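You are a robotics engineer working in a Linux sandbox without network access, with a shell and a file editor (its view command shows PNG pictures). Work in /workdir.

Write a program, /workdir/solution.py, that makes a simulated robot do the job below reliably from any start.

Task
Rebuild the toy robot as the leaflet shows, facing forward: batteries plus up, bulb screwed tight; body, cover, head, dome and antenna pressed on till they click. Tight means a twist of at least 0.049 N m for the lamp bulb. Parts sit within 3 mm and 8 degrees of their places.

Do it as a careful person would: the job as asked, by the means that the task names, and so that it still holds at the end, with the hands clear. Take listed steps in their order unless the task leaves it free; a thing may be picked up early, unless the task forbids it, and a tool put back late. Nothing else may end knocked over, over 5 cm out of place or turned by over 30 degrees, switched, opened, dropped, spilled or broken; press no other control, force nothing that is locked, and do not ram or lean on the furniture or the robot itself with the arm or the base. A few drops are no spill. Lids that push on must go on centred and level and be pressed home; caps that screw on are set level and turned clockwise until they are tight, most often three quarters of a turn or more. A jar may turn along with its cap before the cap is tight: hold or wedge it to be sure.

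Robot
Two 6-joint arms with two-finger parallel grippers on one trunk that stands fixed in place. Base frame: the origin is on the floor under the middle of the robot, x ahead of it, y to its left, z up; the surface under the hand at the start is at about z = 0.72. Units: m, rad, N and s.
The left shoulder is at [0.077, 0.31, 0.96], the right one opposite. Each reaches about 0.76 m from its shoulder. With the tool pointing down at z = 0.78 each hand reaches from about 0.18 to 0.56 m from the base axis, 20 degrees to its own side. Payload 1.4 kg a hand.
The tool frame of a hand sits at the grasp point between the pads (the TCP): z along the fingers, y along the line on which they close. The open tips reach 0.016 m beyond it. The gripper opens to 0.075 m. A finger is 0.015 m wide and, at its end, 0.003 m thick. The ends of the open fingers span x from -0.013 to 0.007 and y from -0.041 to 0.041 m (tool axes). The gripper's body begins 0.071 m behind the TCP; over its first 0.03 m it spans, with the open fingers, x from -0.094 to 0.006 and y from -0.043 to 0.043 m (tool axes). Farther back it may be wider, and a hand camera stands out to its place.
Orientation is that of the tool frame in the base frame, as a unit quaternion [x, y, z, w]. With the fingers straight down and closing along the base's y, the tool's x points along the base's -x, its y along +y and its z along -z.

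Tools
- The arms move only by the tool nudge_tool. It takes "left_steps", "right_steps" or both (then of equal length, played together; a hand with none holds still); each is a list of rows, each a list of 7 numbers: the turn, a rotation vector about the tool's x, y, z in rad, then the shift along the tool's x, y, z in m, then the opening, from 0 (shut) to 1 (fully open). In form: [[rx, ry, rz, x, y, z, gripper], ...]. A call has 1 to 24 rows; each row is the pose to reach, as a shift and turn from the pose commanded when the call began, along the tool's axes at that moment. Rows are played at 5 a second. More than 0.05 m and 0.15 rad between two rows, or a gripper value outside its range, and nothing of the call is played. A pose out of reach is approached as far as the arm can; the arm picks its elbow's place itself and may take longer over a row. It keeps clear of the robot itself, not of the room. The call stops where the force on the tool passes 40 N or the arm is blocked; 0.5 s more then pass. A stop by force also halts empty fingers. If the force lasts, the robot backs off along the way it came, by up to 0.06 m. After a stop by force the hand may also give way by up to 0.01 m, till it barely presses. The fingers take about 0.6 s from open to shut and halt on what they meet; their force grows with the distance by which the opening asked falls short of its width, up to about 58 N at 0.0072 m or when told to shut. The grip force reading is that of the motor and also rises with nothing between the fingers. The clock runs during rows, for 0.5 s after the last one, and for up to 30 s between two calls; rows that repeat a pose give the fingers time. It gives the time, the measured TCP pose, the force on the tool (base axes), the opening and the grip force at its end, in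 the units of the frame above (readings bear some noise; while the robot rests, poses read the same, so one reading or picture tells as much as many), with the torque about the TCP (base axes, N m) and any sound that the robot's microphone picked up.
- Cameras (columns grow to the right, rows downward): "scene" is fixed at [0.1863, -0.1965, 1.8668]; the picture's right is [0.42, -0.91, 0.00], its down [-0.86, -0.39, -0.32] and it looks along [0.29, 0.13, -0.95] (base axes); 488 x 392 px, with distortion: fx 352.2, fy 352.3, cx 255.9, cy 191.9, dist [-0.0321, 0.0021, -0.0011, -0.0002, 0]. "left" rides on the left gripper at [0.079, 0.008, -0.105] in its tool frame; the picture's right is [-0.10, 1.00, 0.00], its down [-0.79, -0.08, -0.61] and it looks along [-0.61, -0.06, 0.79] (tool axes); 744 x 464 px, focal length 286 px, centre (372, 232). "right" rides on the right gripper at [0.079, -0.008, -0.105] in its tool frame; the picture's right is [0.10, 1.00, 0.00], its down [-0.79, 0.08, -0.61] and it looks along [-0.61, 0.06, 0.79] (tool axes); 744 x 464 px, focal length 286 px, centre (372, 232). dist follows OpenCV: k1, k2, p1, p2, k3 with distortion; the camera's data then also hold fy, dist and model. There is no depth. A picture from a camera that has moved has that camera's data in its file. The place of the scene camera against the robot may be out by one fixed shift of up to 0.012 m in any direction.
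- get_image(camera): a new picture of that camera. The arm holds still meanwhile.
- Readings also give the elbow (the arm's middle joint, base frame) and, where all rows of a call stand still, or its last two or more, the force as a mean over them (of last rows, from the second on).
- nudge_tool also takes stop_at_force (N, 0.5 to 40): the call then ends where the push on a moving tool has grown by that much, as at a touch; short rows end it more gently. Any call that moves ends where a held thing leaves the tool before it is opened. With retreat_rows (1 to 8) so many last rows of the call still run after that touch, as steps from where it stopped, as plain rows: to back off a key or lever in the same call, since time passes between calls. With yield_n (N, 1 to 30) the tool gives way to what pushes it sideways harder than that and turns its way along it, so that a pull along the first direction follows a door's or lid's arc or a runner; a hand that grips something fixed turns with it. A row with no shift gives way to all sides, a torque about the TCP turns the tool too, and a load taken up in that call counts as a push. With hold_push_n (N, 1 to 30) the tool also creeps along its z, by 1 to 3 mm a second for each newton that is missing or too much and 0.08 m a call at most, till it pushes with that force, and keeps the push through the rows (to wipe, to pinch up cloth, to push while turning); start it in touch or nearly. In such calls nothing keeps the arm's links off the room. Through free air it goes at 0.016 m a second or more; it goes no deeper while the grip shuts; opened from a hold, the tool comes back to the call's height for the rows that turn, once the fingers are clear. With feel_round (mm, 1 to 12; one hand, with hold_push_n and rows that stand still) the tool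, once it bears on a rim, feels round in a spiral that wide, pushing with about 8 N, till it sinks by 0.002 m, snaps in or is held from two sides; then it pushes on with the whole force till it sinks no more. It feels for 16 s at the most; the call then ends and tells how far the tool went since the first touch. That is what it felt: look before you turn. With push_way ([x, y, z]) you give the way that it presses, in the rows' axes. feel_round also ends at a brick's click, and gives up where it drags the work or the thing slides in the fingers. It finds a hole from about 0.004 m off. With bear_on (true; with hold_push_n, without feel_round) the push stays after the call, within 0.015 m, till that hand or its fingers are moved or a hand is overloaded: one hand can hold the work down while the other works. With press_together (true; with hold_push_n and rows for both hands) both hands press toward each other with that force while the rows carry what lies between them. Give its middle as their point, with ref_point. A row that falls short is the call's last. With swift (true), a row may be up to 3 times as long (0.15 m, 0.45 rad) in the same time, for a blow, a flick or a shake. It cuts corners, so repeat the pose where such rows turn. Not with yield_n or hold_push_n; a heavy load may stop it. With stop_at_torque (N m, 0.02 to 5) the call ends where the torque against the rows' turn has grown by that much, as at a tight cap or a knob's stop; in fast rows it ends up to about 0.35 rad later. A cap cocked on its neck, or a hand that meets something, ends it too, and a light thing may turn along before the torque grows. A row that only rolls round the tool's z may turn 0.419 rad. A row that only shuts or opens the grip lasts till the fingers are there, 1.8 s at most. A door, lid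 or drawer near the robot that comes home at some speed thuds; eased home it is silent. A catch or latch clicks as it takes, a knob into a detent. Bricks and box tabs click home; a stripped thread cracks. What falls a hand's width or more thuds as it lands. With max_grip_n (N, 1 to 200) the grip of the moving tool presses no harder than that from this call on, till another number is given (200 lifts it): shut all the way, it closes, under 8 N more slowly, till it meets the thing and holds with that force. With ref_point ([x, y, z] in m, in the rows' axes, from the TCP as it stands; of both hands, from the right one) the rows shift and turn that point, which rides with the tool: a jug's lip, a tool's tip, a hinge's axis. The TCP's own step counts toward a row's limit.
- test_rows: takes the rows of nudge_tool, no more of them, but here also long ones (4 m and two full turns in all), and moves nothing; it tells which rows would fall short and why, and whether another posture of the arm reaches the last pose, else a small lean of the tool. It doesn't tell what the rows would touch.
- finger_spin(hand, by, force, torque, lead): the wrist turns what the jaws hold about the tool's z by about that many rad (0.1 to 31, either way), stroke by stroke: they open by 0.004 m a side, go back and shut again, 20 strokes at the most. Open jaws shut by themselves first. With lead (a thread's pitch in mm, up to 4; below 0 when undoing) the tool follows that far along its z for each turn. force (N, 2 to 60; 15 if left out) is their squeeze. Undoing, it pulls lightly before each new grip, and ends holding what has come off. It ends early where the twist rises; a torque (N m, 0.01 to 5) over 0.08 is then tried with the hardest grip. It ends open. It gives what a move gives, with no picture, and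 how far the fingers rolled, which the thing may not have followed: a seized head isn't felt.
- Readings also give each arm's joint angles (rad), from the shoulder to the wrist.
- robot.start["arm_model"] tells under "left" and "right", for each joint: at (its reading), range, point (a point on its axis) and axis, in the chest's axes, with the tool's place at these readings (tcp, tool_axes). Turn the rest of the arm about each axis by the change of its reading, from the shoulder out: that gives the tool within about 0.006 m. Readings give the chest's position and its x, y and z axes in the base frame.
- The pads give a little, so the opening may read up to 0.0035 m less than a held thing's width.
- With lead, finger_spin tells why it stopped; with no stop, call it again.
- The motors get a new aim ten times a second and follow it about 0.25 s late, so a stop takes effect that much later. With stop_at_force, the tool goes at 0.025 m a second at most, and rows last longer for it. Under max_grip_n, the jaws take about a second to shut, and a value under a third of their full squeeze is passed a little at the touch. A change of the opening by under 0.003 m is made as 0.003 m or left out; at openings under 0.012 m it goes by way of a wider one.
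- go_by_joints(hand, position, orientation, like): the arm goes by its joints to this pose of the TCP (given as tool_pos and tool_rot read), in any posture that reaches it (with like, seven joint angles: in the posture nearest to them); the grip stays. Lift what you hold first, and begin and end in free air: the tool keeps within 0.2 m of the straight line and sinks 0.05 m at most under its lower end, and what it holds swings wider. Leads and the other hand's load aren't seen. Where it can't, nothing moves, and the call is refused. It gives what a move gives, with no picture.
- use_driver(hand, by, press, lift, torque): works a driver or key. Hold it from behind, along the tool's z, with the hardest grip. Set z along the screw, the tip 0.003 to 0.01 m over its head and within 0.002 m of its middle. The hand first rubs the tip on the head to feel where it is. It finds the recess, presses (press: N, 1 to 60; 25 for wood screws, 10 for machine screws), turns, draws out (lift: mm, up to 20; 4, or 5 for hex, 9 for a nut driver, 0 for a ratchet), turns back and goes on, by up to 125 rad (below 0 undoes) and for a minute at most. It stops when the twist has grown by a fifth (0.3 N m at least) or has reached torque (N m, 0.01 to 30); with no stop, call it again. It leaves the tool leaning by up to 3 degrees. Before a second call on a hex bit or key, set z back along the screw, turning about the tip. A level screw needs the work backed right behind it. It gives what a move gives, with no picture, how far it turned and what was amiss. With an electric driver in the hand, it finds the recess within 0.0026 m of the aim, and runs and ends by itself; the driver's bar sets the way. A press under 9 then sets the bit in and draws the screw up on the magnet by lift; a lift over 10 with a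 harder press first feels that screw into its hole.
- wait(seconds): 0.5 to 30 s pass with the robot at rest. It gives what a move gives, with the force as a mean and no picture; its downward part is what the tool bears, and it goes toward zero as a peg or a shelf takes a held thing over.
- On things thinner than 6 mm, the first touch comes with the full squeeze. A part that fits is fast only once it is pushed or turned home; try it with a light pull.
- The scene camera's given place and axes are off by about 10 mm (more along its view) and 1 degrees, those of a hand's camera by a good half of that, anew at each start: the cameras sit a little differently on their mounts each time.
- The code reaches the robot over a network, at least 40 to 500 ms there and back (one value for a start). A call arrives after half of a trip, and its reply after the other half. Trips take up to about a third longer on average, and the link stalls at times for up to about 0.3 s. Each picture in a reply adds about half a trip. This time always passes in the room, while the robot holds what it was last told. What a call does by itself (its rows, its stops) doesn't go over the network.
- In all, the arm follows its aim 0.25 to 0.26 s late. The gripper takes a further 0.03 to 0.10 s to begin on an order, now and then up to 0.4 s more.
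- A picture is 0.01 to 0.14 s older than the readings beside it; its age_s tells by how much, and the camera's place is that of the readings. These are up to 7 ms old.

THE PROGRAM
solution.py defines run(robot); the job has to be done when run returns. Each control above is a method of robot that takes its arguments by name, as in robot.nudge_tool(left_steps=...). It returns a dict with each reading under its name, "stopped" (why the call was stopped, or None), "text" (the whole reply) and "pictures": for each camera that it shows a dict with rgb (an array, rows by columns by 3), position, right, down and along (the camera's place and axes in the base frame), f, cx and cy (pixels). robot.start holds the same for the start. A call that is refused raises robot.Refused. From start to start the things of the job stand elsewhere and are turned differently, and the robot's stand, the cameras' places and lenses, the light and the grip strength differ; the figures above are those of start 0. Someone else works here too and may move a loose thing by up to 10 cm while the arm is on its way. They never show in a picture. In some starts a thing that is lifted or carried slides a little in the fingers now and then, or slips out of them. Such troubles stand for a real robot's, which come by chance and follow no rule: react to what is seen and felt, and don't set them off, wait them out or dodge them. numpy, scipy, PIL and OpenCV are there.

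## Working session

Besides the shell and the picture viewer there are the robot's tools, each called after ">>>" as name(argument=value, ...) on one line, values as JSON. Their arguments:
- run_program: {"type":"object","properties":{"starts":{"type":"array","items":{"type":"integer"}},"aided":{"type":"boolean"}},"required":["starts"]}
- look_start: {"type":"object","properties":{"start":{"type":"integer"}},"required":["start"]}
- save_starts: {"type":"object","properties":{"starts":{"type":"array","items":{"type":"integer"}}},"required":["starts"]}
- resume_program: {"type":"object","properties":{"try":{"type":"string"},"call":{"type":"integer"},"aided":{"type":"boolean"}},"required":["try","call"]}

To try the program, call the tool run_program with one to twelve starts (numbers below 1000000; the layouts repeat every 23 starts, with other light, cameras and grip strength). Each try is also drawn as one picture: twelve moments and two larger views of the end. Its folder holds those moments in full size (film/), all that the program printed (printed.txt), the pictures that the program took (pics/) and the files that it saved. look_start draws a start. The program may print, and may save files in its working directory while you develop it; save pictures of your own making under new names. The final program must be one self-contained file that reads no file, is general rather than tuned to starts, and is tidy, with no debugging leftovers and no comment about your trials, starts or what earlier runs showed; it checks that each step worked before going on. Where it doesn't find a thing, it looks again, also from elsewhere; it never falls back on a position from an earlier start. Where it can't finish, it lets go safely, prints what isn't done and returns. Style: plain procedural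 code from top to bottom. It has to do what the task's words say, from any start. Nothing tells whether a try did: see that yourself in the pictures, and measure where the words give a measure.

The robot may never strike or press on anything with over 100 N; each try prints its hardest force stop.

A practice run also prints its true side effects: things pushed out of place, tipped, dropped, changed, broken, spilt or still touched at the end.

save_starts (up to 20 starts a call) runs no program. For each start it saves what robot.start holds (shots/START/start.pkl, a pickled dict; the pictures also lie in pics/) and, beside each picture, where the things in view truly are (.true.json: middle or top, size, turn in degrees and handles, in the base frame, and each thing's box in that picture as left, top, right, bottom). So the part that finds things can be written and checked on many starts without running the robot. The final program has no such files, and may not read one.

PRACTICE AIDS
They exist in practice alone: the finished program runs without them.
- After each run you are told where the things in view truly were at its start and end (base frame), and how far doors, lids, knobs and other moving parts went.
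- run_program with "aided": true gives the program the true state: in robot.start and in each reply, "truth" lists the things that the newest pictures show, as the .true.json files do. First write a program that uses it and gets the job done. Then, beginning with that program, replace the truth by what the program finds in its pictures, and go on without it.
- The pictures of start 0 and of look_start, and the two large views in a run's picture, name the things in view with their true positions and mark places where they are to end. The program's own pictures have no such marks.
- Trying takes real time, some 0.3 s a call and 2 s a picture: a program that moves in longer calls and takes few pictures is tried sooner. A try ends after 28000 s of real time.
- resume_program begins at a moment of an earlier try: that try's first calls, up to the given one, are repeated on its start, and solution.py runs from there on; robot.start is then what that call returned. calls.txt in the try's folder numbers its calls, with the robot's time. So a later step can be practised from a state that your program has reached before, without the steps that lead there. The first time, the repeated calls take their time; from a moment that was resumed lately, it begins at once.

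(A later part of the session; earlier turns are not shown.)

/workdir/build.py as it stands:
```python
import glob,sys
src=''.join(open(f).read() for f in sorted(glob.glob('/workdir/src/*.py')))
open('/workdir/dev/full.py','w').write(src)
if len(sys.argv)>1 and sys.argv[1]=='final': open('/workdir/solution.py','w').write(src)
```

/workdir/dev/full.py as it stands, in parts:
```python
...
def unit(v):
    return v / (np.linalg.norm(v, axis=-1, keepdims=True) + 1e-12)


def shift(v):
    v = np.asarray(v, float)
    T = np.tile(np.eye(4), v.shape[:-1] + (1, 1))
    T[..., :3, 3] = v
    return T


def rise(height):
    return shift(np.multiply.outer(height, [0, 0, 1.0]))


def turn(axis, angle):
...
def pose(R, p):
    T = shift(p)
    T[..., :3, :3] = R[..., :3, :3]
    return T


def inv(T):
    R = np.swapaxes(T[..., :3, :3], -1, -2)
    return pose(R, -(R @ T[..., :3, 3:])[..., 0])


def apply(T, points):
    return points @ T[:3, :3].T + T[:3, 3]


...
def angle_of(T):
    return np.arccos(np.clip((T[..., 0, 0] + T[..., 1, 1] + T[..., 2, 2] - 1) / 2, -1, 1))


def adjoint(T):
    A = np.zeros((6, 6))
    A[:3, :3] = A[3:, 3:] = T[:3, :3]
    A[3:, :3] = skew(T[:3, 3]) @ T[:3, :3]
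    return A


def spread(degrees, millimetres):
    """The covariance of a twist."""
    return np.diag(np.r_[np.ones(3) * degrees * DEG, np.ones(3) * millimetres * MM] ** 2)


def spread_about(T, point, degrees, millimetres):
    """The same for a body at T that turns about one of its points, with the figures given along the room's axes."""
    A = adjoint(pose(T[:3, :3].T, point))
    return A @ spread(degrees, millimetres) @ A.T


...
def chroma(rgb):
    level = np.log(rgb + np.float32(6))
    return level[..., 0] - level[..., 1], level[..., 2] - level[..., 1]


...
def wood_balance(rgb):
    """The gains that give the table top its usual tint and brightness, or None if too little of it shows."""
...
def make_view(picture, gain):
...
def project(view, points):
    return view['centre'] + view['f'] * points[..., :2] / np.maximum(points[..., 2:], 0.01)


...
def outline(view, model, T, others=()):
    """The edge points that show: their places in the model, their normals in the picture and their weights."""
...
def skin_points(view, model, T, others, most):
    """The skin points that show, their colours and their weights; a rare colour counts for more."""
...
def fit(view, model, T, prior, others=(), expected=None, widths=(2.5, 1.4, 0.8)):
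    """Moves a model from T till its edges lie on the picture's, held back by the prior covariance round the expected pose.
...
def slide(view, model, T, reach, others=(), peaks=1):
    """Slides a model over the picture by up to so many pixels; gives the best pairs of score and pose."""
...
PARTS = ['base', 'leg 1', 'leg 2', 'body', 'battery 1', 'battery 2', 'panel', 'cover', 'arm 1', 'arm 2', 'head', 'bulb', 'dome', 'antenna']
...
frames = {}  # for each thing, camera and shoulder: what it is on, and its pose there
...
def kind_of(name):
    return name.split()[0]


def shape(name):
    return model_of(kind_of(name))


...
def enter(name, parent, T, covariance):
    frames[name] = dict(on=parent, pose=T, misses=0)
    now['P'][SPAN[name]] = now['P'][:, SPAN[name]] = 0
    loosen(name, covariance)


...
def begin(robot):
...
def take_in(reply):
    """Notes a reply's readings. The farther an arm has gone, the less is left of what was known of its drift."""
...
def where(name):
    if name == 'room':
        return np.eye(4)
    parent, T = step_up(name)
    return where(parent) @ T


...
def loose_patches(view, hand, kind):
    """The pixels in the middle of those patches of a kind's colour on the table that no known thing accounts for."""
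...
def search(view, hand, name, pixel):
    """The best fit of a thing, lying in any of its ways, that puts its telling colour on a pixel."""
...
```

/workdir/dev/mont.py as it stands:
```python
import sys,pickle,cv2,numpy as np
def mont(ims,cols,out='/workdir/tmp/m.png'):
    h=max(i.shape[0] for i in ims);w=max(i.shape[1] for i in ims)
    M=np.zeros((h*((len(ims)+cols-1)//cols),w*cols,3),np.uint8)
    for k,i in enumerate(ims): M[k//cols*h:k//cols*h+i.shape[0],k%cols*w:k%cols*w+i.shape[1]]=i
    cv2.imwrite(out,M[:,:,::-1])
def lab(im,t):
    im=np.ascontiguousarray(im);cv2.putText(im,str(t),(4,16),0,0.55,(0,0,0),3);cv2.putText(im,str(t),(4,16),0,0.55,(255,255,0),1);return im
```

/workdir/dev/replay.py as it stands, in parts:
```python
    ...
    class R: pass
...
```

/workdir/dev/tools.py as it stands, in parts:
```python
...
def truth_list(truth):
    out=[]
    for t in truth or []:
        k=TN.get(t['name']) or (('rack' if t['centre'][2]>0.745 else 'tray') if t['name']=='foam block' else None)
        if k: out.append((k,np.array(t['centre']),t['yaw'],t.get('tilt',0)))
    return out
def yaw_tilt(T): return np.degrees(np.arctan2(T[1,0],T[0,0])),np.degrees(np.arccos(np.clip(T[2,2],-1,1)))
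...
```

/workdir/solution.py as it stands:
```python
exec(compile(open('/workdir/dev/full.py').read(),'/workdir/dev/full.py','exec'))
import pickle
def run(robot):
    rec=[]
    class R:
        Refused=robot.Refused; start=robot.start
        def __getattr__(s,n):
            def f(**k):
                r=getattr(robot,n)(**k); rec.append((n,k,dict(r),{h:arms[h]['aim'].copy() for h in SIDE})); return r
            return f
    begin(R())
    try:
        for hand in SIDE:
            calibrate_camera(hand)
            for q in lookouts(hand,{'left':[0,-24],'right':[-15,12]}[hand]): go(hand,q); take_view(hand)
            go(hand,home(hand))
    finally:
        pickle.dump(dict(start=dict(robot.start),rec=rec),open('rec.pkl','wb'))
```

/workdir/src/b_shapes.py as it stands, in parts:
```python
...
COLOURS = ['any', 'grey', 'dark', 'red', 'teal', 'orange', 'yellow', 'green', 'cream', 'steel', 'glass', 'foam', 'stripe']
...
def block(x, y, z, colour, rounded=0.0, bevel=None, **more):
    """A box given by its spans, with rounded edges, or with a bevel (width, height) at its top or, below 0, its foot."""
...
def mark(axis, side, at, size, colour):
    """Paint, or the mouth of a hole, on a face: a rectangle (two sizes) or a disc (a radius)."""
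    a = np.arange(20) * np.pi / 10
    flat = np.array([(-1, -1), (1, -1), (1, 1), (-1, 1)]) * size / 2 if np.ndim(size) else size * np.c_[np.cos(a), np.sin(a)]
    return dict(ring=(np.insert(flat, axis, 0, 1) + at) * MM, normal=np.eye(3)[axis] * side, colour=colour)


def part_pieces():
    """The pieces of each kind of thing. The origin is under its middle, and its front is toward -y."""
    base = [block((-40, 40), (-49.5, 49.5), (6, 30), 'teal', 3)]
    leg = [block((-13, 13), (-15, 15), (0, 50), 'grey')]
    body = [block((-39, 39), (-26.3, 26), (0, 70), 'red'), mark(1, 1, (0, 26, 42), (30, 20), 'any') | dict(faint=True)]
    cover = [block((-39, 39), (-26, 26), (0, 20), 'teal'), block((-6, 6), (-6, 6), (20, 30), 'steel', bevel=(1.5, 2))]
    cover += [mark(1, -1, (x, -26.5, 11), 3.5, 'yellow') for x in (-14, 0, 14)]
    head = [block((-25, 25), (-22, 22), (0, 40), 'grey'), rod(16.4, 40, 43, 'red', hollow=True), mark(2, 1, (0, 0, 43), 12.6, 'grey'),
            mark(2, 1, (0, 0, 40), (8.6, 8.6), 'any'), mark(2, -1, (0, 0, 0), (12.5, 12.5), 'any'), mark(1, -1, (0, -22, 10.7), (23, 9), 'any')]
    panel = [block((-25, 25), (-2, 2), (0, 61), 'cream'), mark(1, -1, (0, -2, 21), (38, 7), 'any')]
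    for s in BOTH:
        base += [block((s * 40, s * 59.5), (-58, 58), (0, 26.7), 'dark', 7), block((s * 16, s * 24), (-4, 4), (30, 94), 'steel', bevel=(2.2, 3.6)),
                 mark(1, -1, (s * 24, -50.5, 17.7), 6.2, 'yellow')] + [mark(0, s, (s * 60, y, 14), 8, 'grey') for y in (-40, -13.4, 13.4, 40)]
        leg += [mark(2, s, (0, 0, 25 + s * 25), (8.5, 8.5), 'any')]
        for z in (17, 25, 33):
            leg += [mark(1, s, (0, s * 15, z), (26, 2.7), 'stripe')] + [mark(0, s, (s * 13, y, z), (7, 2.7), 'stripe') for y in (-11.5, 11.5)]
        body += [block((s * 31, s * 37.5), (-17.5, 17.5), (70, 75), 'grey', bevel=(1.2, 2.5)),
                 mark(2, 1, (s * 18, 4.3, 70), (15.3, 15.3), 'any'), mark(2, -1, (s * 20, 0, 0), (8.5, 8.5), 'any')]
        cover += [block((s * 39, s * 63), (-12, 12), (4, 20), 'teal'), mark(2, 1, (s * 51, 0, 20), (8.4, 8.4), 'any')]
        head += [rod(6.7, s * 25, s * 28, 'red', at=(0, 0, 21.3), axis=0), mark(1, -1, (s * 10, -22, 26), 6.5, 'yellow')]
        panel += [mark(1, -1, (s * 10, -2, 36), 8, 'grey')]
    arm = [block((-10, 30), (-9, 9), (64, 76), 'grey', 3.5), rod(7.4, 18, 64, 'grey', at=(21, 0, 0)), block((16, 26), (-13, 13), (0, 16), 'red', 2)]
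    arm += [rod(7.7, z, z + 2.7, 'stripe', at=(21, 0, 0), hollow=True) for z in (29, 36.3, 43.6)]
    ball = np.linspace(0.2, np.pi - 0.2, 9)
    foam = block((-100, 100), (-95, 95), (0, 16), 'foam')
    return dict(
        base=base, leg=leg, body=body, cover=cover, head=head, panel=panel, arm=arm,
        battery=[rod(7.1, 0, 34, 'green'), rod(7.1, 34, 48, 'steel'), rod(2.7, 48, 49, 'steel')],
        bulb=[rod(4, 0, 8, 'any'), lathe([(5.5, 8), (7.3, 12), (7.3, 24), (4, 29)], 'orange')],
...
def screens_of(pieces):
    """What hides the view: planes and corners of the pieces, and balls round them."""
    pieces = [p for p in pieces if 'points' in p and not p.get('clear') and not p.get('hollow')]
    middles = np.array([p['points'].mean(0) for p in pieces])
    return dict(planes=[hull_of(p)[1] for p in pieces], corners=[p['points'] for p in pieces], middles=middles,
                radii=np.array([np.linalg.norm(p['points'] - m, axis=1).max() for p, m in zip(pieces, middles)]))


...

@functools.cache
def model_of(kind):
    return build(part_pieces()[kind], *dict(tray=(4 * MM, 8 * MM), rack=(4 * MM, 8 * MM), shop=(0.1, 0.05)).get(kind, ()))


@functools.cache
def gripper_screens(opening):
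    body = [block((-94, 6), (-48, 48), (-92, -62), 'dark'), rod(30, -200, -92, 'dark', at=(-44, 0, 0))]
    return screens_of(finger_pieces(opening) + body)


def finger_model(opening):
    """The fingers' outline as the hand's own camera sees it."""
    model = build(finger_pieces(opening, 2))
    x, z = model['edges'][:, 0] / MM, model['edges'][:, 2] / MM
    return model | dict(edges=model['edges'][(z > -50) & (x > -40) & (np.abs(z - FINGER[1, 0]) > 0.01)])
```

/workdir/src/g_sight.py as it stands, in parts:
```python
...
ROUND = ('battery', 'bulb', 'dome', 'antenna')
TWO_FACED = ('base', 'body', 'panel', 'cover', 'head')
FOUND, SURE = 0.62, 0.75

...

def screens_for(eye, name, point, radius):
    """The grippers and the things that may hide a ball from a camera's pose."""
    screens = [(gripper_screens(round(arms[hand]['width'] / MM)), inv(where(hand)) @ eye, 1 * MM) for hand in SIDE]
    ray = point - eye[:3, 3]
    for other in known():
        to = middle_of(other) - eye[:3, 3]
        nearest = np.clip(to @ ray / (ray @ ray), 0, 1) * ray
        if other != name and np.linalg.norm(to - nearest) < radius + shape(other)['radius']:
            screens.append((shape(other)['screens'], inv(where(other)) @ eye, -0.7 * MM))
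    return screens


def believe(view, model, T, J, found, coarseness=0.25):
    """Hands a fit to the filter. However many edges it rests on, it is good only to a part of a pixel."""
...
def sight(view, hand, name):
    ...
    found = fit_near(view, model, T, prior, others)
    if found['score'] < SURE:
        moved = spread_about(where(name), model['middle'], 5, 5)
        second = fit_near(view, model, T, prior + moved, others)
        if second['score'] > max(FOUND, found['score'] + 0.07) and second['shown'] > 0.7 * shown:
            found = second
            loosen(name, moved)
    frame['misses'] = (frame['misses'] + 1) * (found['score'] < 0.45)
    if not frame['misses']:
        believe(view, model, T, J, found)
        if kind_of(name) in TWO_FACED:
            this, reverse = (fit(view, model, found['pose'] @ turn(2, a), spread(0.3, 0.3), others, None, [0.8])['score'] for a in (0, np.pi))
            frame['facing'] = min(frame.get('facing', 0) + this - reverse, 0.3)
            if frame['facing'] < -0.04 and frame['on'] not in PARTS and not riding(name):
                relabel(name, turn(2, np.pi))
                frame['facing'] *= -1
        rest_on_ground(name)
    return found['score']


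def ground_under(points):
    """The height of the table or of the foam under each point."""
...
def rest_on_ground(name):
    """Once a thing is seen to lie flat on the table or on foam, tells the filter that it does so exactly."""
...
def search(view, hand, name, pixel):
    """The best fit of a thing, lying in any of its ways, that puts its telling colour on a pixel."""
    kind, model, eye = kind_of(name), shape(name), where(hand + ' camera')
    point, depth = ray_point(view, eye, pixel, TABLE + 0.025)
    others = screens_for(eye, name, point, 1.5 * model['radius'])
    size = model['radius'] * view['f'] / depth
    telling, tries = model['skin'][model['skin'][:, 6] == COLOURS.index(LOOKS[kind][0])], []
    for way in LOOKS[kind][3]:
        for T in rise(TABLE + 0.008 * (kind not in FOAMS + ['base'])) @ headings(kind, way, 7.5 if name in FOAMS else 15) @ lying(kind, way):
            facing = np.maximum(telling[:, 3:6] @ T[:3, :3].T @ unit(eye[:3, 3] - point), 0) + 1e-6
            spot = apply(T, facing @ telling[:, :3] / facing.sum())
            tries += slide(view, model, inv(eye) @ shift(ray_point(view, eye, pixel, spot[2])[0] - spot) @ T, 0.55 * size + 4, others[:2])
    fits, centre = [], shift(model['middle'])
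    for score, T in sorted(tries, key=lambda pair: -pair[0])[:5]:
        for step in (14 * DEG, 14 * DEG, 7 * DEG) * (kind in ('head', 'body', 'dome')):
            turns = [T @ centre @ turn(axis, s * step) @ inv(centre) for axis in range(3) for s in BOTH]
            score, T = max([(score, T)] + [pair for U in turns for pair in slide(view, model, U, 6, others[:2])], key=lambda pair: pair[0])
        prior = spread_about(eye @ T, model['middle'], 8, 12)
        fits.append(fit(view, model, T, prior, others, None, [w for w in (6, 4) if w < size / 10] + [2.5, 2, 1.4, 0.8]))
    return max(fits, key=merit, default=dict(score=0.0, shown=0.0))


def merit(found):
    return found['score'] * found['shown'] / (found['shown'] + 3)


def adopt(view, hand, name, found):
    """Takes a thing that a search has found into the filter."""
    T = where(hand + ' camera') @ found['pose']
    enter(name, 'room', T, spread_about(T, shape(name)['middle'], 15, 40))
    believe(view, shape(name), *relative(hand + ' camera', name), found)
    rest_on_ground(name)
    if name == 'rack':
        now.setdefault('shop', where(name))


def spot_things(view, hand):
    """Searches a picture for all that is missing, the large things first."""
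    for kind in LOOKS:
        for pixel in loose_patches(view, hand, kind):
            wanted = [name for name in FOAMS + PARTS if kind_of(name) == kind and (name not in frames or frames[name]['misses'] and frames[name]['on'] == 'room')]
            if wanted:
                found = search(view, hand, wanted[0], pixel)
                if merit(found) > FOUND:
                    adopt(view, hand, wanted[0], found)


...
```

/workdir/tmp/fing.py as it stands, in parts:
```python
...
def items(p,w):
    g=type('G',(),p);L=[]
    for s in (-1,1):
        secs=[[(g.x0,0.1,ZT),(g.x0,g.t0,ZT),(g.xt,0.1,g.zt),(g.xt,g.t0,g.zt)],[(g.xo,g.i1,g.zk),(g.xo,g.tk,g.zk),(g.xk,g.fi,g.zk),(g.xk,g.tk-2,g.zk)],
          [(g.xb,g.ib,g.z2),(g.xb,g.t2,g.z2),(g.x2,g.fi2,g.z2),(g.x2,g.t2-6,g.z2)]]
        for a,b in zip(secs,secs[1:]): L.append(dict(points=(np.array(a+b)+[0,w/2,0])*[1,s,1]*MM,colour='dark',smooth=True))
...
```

View /workdir/tmp/m.png

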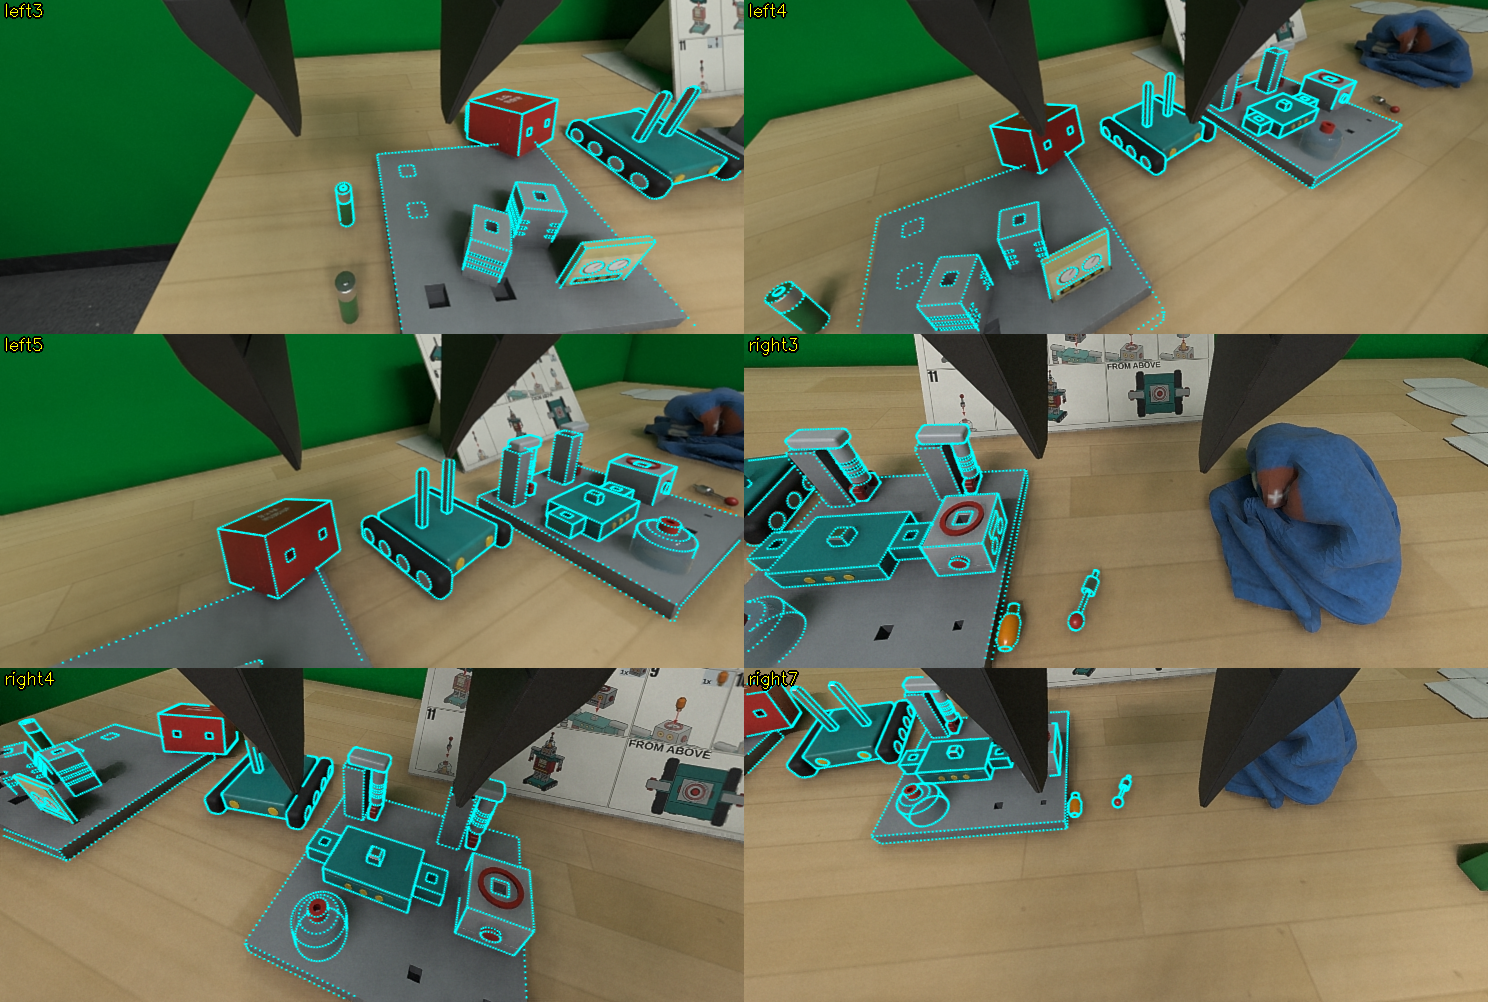

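```bash
cd /workdir; python - <<'E'
s=open('src/g_sight.py').read()
s=s.replace("TWO_FACED = ('base', 'body', 'panel', 'cover', 'head')\n","")
s=s.replace('''def screens_for(''','''@functools.cache
def lookalikes(kind):
    """The turns of a thing that change its looks only in details."""
    cube = [pose(R, np.zeros(3)) for R in np.round(Rotation.create_group('O').as_matrix())]
    upright = [R for R in cube if R[2, 2] == 1]
    turns = dict(head=cube, body=[R for R in cube if R[1, 1]], tray=upright, leg=[turn(2, np.pi / 2)], battery=[turn(0, np.pi)],
                 bulb=[turn(0, np.pi)], arm=[], rack=[], dome=[], antenna=[]).get(kind, [turn(2, np.pi)])
    centre = rise(dict(head=0.02, body=0.035).get(kind, model_of(kind)['middle'][2]))
    return [centre @ R @ inv(centre) for R in turns if angle_of(R) > 0.1]


def evidence(found):
    return (found['score'] - 0.4) * found['shown']


def weigh_rivals(view, name, found, others, rivals):
    """Tries a fit's lookalikes, given as pairs of turn and lag. Gives the best fit and, if that is the same, the rivals still in the race."""
    prior = adjoint(shift(shape(name)['middle'])) @ spread(4, 4) @ adjoint(shift(-shape(name)['middle']))
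    fits = [fit(view, shape(name), found['pose'] @ S, prior, others) for S in [np.eye(4)] + [S for S, _ in rivals]]
    lags = [lag + evidence(fits[0]) - evidence(other) for (_, lag), other in zip(rivals, fits[1:])]
    if min(lags, default=0) < -1:
        return fits[1 + np.argmin(lags)], None
    return found, [(S, lag) for (S, _), lag in zip(rivals, lags) if lag < 5 + 0.15 * evidence(fits[0])]


def screens_for(''',1)
a=s.index("    if not frame['misses']:\n        believe"); b=s.index("    return found['score']\n\n\ndef ground_under")
s=s[:a]+"""    if frame['misses']:
        return found['score']
    if frame.get('rivals') and frame['on'] == 'room':
        found, frame['rivals'] = weigh_rivals(view, name, found, others, frame['rivals'])
        if frame['rivals'] is None:
            adopt(view, hand, name, found)
            return found['score']
    believe(view, model, T, J, found)
    rest_on_ground(name)
"""+s[b:]
s=s.replace("""    return max(fits, key=merit, default=dict(score=0.0, shown=0.0))


def merit(found):
    return found['score'] * found['shown'] / (found['shown'] + 3)
""","""    return max((found for found in fits if found['score'] * found['shown'] / (found['shown'] + 3) > FOUND), key=evidence, default=None)
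""")
s=s.replace("""                if merit(found) > FOUND:
""","""                if found:
""")
s=s.replace("""    T = where(hand + ' camera') @ found['pose']
    enter(name, 'room', T, spread_about(T, shape(name)['middle'], 15, 40))
""","""    eye, rivals = where(hand + ' camera'), [(S, 0) for S in lookalikes(kind_of(name))]
    others = screens_for(eye, name, apply(eye @ found['pose'], shape(name)['middle']), shape(name)['radius'])
    found, left = weigh_rivals(view, name, found, others, rivals)
    enter(name, 'room', eye @ found['pose'], spread_about(eye @ found['pose'], shape(name)['middle'], 15, 40))
    frames[name]['rivals'] = rivals if left is None else left
""")
s=s.replace('''puts its telling colour on a pixel."""''','''puts its telling colour on a pixel; None if none is good."""''')
open('src/g_sight.py','w').write(s)
E
python build.py; export OMP_NUM_THREADS=1; cd dev; (python replay.py 23 24 25 27 29 31 > ../tmp/a.txt & python replay.py 32 33 35 39 43 44 > ../tmp/b.txt; wait); cat ../tmp/a.txt ../tmp/b.txt
```

```text
23 True cpu 10 ['panel:[-1, -3, 1] y-0 t1 m0', 'cover:[1, 0, 0] y180 t0 m0'] 0.7298882837895602
24 True cpu 11 ['dome:MISSING', 'rack:[-46, 818, -37] y89 t2 m1', 'cover:[1, 0, 0] y179 t2 m0'] 0.9498812282972492
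25 True cpu 12 ['rack:[-7, 422, -7] y-179 t2 m0', 'tray:[-143, 400, -1] y-179 t0 m0', 'base:[-1, -2, -11] y1 t1 m0', 'leg 1:[0, -1, -6] y1 t3 m0', 'body:[1, 1, -9] y0 t-1 m0', 'battery 1:[2, -47, -6] y0 t0 m0', 'battery 2:[1, 2, -4] y0 t1 m0', 'panel:[-2, -1, -7] y-3 t1 m0', 'cover:[0, 1, -17] y-180 t1 m0', 'arm 1:[1, 0, -16] y2 t2 m0', 'arm 2:[1, -1, -18] y2 t3 m0', 'head:[1, 1, -23] y1 t2 m0', 'bulb:[0, 1, -24] y0 t-3 m0', 'dome:[-1, 0, -15] y0 t0 m0', 'antenna:[0, 2, -22] y0 t-0 m0'] 16.866885333154137
27 True cpu 9 ['antenna:MISSING', 'rack:[-19, 408, 1] y177 t0 m0', 'tray:[-157, 452, -1] y-87 t1 m0', 'cover:[1, -1, -2] y-180 t2 m0'] 1.053416447330458
29 True cpu 8 ['dome:MISSING', 'rack:[-1, 421, -1] y-89 t0 m0', 'tray:[5, -420, -3] y-179 t0 m0', 'panel:[-2, -4, 3] y1 t3 m0', 'cover:[0, 1, 0] y-179 t1 m0'] 1.5314753889466368
31 True cpu 12 ['rack:[18, 419, 0] y176 t0 m0', 'tray:[-18, -418, 0] y-178 t0 m0', 'battery 2:[9, -3, -10] y0 t2 m1', 'cover:[1, 1, 0] y179 t0 m0', 'bulb:[0, 1, 0] y0 t2 m1', 'dome:[-2, -4, 5] y0 t-25 m1'] 1.2167754941514968
32 True cpu 14 ['antenna:MISSING', 'rack:[-33, 835, -51] y90 t1 m0', 'tray:[-1, 0, -13] y0 t1 m0', 'base:[-2, 0, -15] y0 t0 m0', 'leg 1:[0, -2, -11] y0 t1 m0', 'leg 2:[2, 1, -11] y1 t2 m0', 'body:[1, 3, -16] y0 t1 m0', 'battery 1:[-1, -2, -10] y0 t2 m0', 'battery 2:[0, 0, -11] y0 t1 m0', 'panel:[-6, 7, 1] y1 t3 m2', 'cover:[-1, 1, -18] y180 t1 m0', 'arm 1:[2, 0, -20] y1 t-2 m0', 'arm 2:[2, -2, -20] y-1 t-2 m0', 'head:[-2, 0, -20] y-0 t1 m0', 'bulb:[2, -2, -26] y0 t4 m0', 'dome:[211, -136, 2] y0 t-45 m2'] 16.201579931822153
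33 True cpu 10 ['dome:MISSING', 'rack:[-168, 813, 0] y-90 t0 m0', 'cover:[-2, -1, 3] y180 t3 m0'] 0.8799415169790828
35 True cpu 11 ['rack:[-1, 1, 6] y-90 t1 m0', 'tray:[2, 2, -5] y0 t0 m0', 'base:[3, 4, -7] y-0 t1 m0', 'leg 1:[3, 4, -4] y1 t2 m0', 'leg 2:[-2, -3, 0] y0 t-0 m0', 'body:[-1, -5, 0] y0 t1 m0', 'battery 1:[-1, -4, 1] y0 t0 m0', 'battery 2:[-1, -4, 1] y0 t0 m0', 'panel:[-1, -6, -1] y3 t6 m0', 'cover:[2, 3, -8] y-1 t4 m0', 'arm 1:[2, 2, -8] y2 t1 m0', 'arm 2:[7, 0, 2] y2 t-1 m0', 'head:[-2, 4, -6] y-0 t2 m0', 'bulb:[-6, 1, 2] y0 t2 m1', 'dome:[-4, 0, -1] y0 t2 m0', 'antenna:[5, -1, -13] y0 t-1 m0'] 6.3376939196750515
39 True cpu 11 ['dome:MISSING', 'rack:[-163, 818, -1] y89 t0 m0', 'panel:[-2, -4, 2] y-0 t2 m0', 'cover:[1, 0, -2] y180 t2 m0'] 1.826502516775925
43 True cpu 11 ['antenna:MISSING', 'tray:[0, 1, -4] y94 t2 m0', 'leg 1:[0, -1, -4] y2 t0 m0', 'leg 2:[0, -2, -4] y0 t1 m0', 'panel:[-1, 1, -3] y2 t3 m0', 'cover:[1, 0, -1] y-178 t0 m0'] 1.207825884732821
44 True cpu 10 ['dome:MISSING', 'antenna:MISSING', 'battery 1:[2, 0, 1] y0 t7 m1', 'cover:[1, 0, -1] y-180 t1 m0'] 0.8839559367536176
```

```bash
cd /workdir; cat > dev/closeups.py <<'E'
exec(compile(open('/workdir/dev/full.py').read(),'/workdir/dev/full.py','exec'));exec(open('/workdir/dev/tools.py').read())
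RUNS={9:'006_start9',1:'008_start1',10:'008_start10',0:'008_start0',3:'008_start3'}
def zoomed(rgb,view,model,T,others,size=330,gamma=0.7,pad=1.25):
    c=apply(T,model['middle']);u=project(view,c);r=pad*model['radius']*view['f']/c[2]*np.linalg.norm(c)/c[2]
    k=size/(2*r);M=np.array([[-k,0,size/2+k*u[0]],[0,-k,size/2+k*u[1]]])
    im=cv2.warpAffine((255*(rgb/255.)**gamma).astype(np.uint8),M,(size,size),flags=cv2.INTER_CUBIC)
    for p in project(view,apply(T,outline(view,model,T,others)[0]))@M[:,:2].T+M[:,2]:
        cv2.circle(im,tuple(np.round(p*8).astype(int).tolist()),7,(255,0,255),-1,cv2.LINE_AA,3)
    return im
def each(kind,zmax=0.2):
    for s,run in RUNS.items():
        class R: start=pickle.load(open(f'/workdir/shots/{s}/start.pkl','rb'))
        for i,d in enumerate(pickle.load(open(f'/workdir/runs/{run}/data.pkl','rb'))['shots']):
            if d['cam']=='scene': continue
            for t in truth_list(d['truth']):
                if t[0]!=kind: continue
                p=d['pic'];v=t[1]-p['position'];z=v@p['along'];u=np.array([372+286*(v@p['right'])/z,232+286*(v@p['down'])/z])
                if 0<z<zmax and 200<u[0]<540 and 50<u[1]<205:
                    begin(R);take_in(d['r']);h=d['cam'];g=wood_balance(p['rgb']);view=make_view(p,np.ones(3) if g is None else g)
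                    ps=loose_patches(view,h,kind);ps=sorted(ps,key=lambda x:np.linalg.norm(x-u))
                    yield f'{s}.{i}',h,view,p['rgb'],(ps[0] if ps and np.linalg.norm(ps[0]-u)<80 else None),u,t
def gallery(kind,n=8,size=375):
    ims=[];globals()['FOUND']=0.3
    L=0
    for tag,h,view,rgb,px,u,t in each(kind):
        L+=1
        if L%2 and kind not in('dome',): continue
        name=[x for x in PARTS if kind_of(x)==kind][0]
        f=search(view,h,name,u if px is None else px)
        if not f: print(tag,'none');continue
        oth=screens_for(where(h+' camera'),name,t[1],0.05)
        y,tl=yaw_tilt(where(h+' camera')@f['pose'])
        ims.append(lab(zoomed(rgb,view,model_of(kind),f['pose'],oth,size),f"{tag}{'' if px is not None else ' NOSEED'} e{f['edges']:.2f} c{f['colours']:.2f} y{y:.0f}/{t[2]:.0f} t{tl:.0f}/{t[3]}"))
        if len(ims)>=n: break
    return ims
if __name__=='__main__':
    mont([im for k in sys.argv[2:] for im in gallery(k,int(sys.argv[1]))],4)
E
export OMP_NUM_THREADS=1; python dev/closeups.py 4 cover panel head
```

```text
(no output)
```

View /workdir/tmp/m.png

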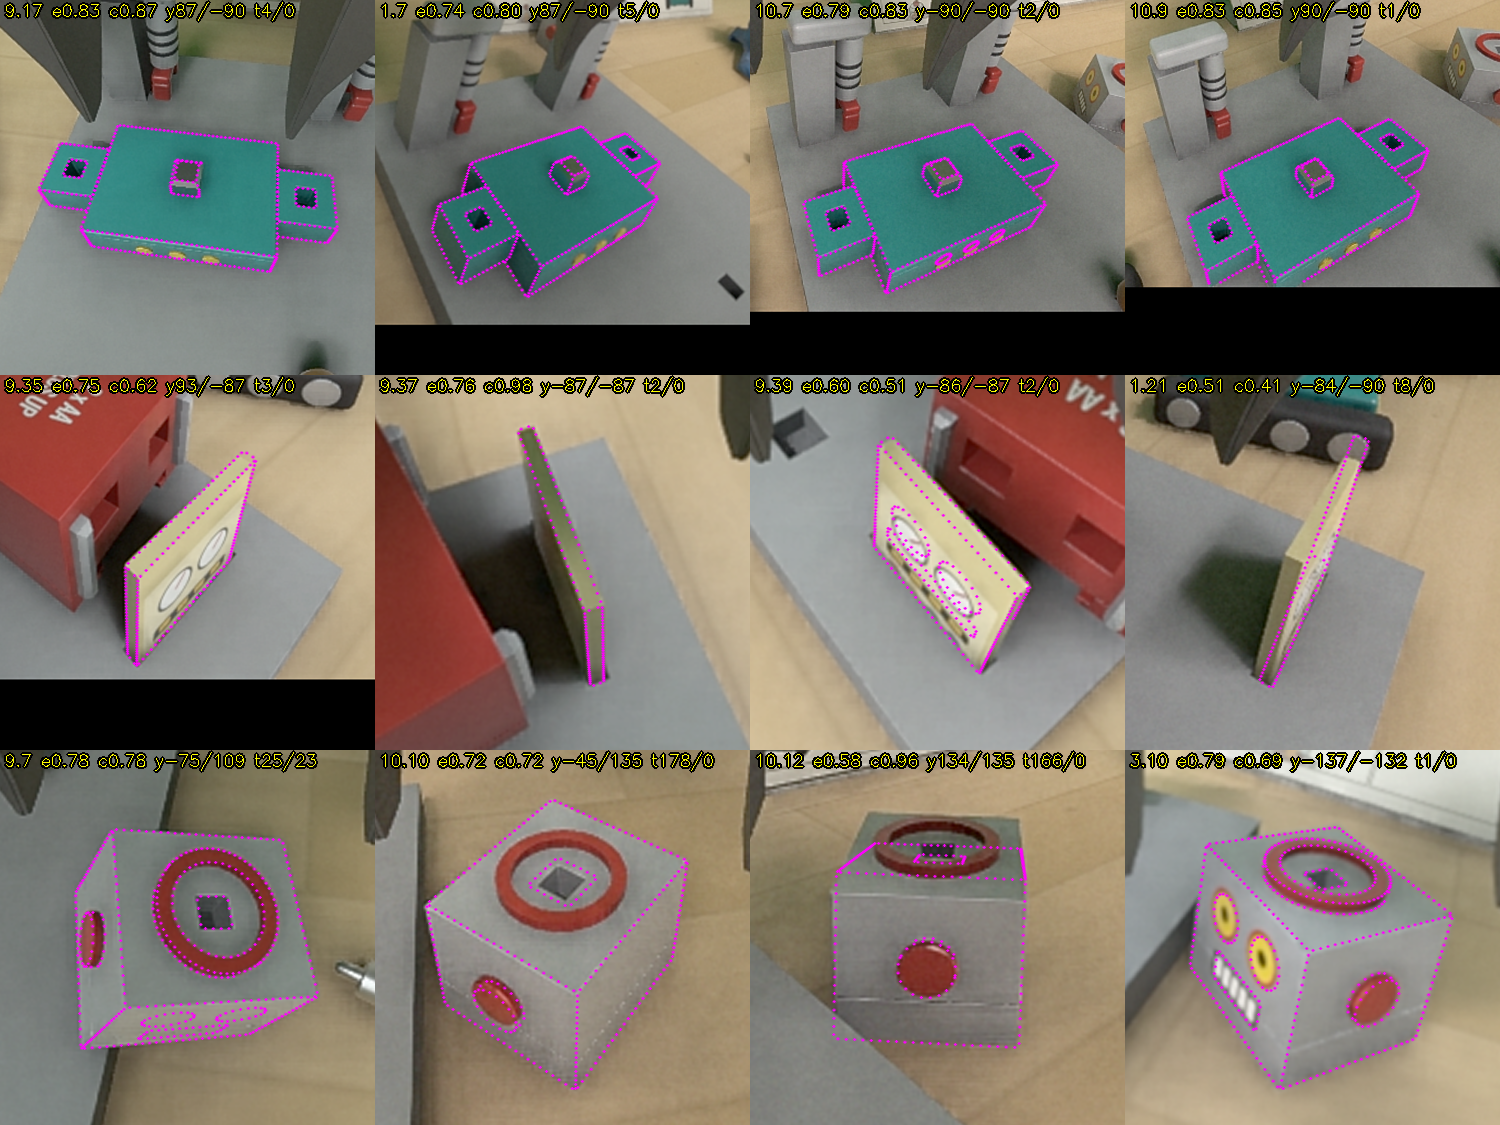

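```bash
cd /workdir; cat > dev/rect.py <<'E'
exec(open('/workdir/dev/closeups.py').read().split("if __name__")[0])
def upright_fits(kind,zmax=0.24):
    m=model_of(kind)
    for tag,h,view,rgb,px,u,t in each(kind,zmax):
        if t[3]>3: continue
        eye=where(h+' camera');T=inv(eye)@shift(t[1])@turn(2,t[2]*DEG)@shift(-m['middle'])
        oth=screens_for(eye,kind,t[1],0.05)
        if kind=='panel': oth.append((screens_of([block((-60,60),(-60,60),(-20,12),'any')]),inv(T),0.0))
        st=[p for d in (-0.012,0,0.012) for p in slide(view,m,rise(d)@T,50,oth[:2])]
        if not st: continue
        S=max(st,key=lambda p:p[0])[1]
        if kind=='panel': oth[-1]=(oth[-1][0],inv(S),0.0)
        f=fit(view,m,S,spread_about(eye@S,m['middle'],3,10),oth,None,(6,4,2.5,2,1.4,.8))
        if kind=='panel':
            oth[-1]=(oth[-1][0],inv(f['pose']),0.0);f=fit(view,m,f['pose'],spread_about(eye@S,m['middle'],3,10),oth)
        yield tag,view,rgb,f,oth
def face(rgb,view,T,axis,side,at,us,vs,k=6):
    U,V=np.meshgrid(np.arange(us[0],us[1],1/k)+.5/k,np.arange(vs[1],vs[0],-1/k)-.5/k)
    P=np.insert(np.stack([U,V],-1),axis,at,2)*MM
    im=cv2.remap((255*(rgb/255.)**.7).astype(np.uint8),project(view,apply(T,P.reshape(-1,3))).reshape(U.shape+(2,)).astype(np.float32),None,cv2.INTER_CUBIC)
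    for x in range(-100,100,10):
        for y in range(-100,100,10): cv2.circle(im,(int((x-us[0])*k),int((vs[1]-y)*k)),1,(255,0,255),-1)
    return im
if __name__=='__main__':
  ims=[]
  for kind,at,us,vs in (('panel',-2,(-30,30),(5,65)),('cover',-26,(-30,30),(-20,40)),('head',-22,(-30,30),(-10,50))):
    L=[]
    for tag,view,rgb,f,oth in upright_fits(kind):
        T=f['pose'];c=-unit(inv(T)[:3,3]-model_of(kind)['middle'])[1]
        L.append((c*f['edges']**2,lab(face(rgb,view,T,1,-1,at,us,vs),f"{tag} {c:.2f} e{f['edges']:.2f}")))
    ims+=[x[1] for x in sorted(L,key=lambda x:-x[0])[:4]]
  mont(ims,4)
E
export OMP_NUM_THREADS=1; python dev/rect.py
```

```text
(no output)
```

View /workdir/tmp/m.png

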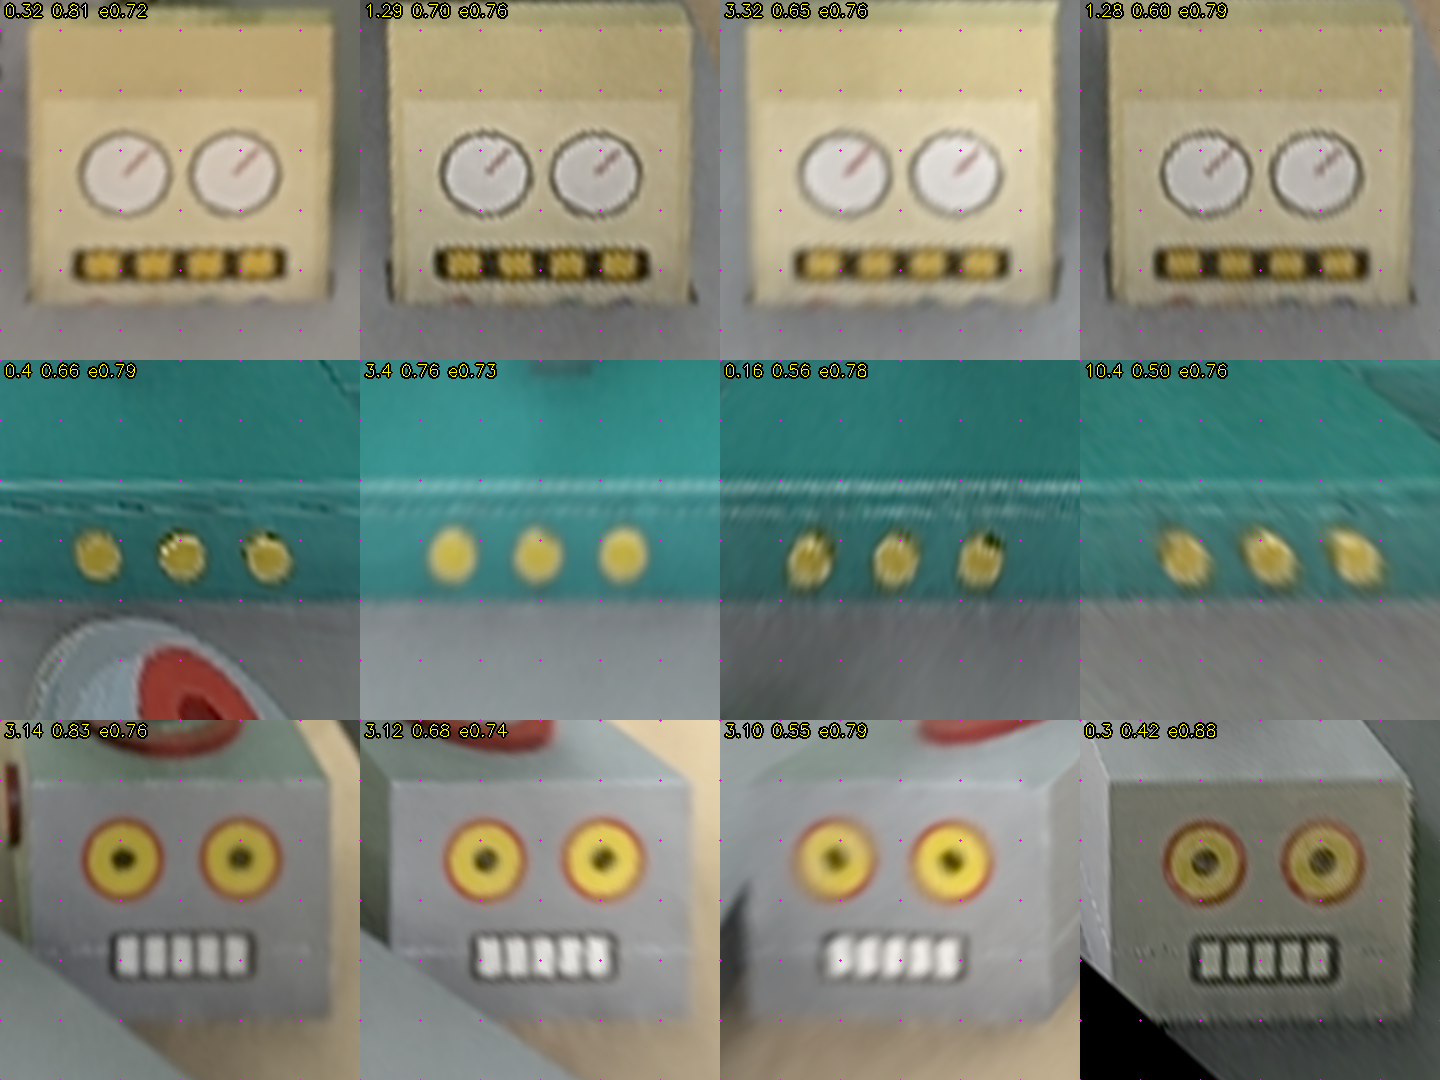

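```bash
cd /workdir; python - <<'E'
s=open('src/b_shapes.py').read()
s=s.replace("mark(1, -1, (x, -26.5, 11), 3.5, 'yellow')","mark(1, -1, (x, -26.6, 7.9), 3.7, 'yellow')")
s=s.replace("mark(1, -1, (0, -22, 10.7), (23, 9), 'any')","mark(1, -1, (0, -22, 10.5), (23.6, 8.4), 'any')")
s=s.replace("mark(1, -1, (s * 10, -22, 26), 6.5, 'yellow')","mark(1, -1, (s * 9.8, -22, 26.7), 6.6, 'yellow')")
s=s.replace("mark(1, -1, (0, -2, 21), (38, 7), 'any')","mark(1, -1, (0, -2, 21), (35.4, 5.4), 'any')")
s=s.replace("mark(1, -1, (s * 10, -2, 36), 8, 'grey')","mark(1, -1, (s * 9.2, -2, 35.8), 7, 'grey')")
open('src/b_shapes.py','w').write(s)
E
python build.py; export OMP_NUM_THREADS=1; cat > tmp/col.py <<'E'
exec(open('/workdir/dev/rect.py').read().split("if __name__=='__main__':\n  ims")[0])
from collections import defaultdict
S=defaultdict(list)
for kind in ('base','cover','panel','head','leg','battery','arm','dome'):
    for tag,view,rgb,f,oth in upright_fits(kind,0.3):
        if f['edges']<(0.5 if kind=='dome' else 0.65): continue
        g=wood_balance(rgb);im=cv2.GaussianBlur(rgb.astype(np.float32)*np.float32(np.ones(3) if g is None else g),(0,0),0.6)
        P,c,w=skin_points(view,model_of(kind),f['pose'],oth,5000)
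        u,v=np.round(project(view,apply(f['pose'],P))).astype(int).T;px=im[v,u]
        for k in set(c): S[kind,COLOURS[k]].append(np.c_[np.array(chroma(px[c==k])).T,px[c==k].max(1),view['colours'][k,v[c==k],u[c==k]]/255])
        S['wood','w'].append(np.c_[np.array(chroma(im[20:120:9,::23].reshape(-1,3))).T,im[20:120:9,::23].reshape(-1,3).max(1),np.zeros(12*33)])
for k,L in S.items():
    A=np.vstack(L);print(k,len(L),'u',np.percentile(A[:,0],[8,25,50,75,92]),'v',np.percentile(A[:,1],[8,25,50,75,92]),'L',np.percentile(A[:,2],[8,50,92]).round(),'agree %.2f'%A[:,3].mean())
E
python tmp/col.py; python dev/closeups.py 4 dome antenna bulb
```

```text
('base', 'steel') 28 u [-0.79 -0.42 -0.03  0.13  0.18] v [-0.42 -0.34 -0.26 -0.18 -0.13] L [ 52.  77. 118.] agree 0.61
('base', 'dark') 28 u [-0.18 -0.04  0.01  0.06  0.16] v [-0.36 -0.23 -0.15 -0.12 -0.09] L [15. 30. 51.] agree 0.96
('base', 'teal') 28 u [-1.22 -1.13 -1.02 -0.81 -0.45] v [-0.28 -0.2  -0.16 -0.14 -0.12] L [ 54.  89. 118.] agree 0.84
('base', 'yellow') 17 u [-0.12  0.05  0.18  0.22  0.23] v [-1.34 -1.21 -1.01 -0.74 -0.53] L [ 86. 160. 212.] agree 0.72
('wood', 'w') 173 u [-0.18  0.02  0.17  0.19  0.21] v [-0.49 -0.43 -0.39 -0.15 -0.1 ] L [ 70. 143. 187.] agree 0.00
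('base', 'grey') 18 u [0.01 0.04 0.08 0.11 0.14] v [-0.42 -0.33 -0.24 -0.17 -0.12] L [ 46.  69. 115.] agree 0.31
('cover', 'steel') 29 u [-1.14 -0.9  -0.46 -0.2  -0.03] v [-0.42 -0.28 -0.17 -0.12 -0.1 ] L [47. 62. 91.] agree 0.64
('cover', 'teal') 29 u [-1.19 -1.14 -1.06 -0.74 -0.42] v [-0.21 -0.16 -0.14 -0.12 -0.1 ] L [ 53.  84. 106.] agree 0.82
('cover', 'yellow') 22 u [-0.35 -0.22 -0.02  0.11  0.17] v [-0.93 -0.74 -0.55 -0.37 -0.24] L [ 68.  97. 150.] agree 0.22
('panel', 'cream') 22 u [0.05 0.09 0.11 0.13 0.15] v [-0.55 -0.49 -0.39 -0.33 -0.22] L [ 72. 152. 188.] agree 0.58
('panel', 'grey') 18 u [0.05 0.06 0.07 0.09 0.11] v [-0.27 -0.21 -0.17 -0.15 -0.14] L [128. 168. 203.] agree 0.63
('head', 'grey') 13 u [-0.04 -0.01  0.04  0.09  0.68] v [-0.29 -0.2  -0.15 -0.12 -0.1 ] L [ 56.  98. 130.] agree 0.67
('head', 'red') 13 u [0.32 0.53 0.86 1.04 1.17] v [-0.38 -0.31 -0.25 -0.19 -0.14] L [ 60.  98. 127.] agree 0.75
('head', 'yellow') 5 u [0.18 0.21 0.23 0.28 0.41] v [-1.21 -1.08 -0.87 -0.7  -0.48] L [ 84. 117. 184.] agree 0.62
('leg', 'grey') 28 u [-0.11 -0.02  0.03  0.05  0.08] v [-0.3  -0.18 -0.13 -0.09 -0.06] L [ 56. 100. 148.] agree 0.81
('leg', 'stripe') 28 u [-0.12 -0.    0.03  0.06  0.09] v [-0.43 -0.24 -0.14 -0.1  -0.06] L [21. 47. 85.] agree 0.68
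('battery', 'steel') 30 u [-0.38 -0.07  0.03  0.15  0.19] v [-0.54 -0.43 -0.34 -0.23 -0.16] L [ 58.  86. 133.] agree 0.58
('battery', 'green') 31 u [-0.64 -0.47 -0.28 -0.07  0.03] v [-0.78 -0.71 -0.62 -0.53 -0.36] L [29. 51. 88.] agree 0.42
('arm', 'grey') 17 u [-0.09 -0.03  0.01  0.03  0.05] v [-0.29 -0.2  -0.13 -0.09 -0.07] L [ 47.  94. 132.] agree 0.75
('arm', 'red') 17 u [0.02 0.53 0.83 1.06 1.14] v [-0.24 -0.19 -0.16 -0.13 -0.1 ] L [ 36.  80. 118.] agree 0.73
('arm', 'stripe') 17 u [-0.06 -0.02  0.01  0.03  0.06] v [-0.32 -0.19 -0.11 -0.08 -0.05] L [18. 40. 79.] agree 0.79
('dome', 'glass') 5 u [-0.14 -0.11 -0.08 -0.05  0.01] v [-0.14 -0.12 -0.09 -0.07 -0.05] L [ 76. 100. 114.] agree 0.97
('dome', 'red') 5 u [0.22 0.78 1.03 1.17 1.39] v [-0.32 -0.28 -0.24 -0.15 -0.1 ] L [ 54. 101. 136.] agree 0.84
```

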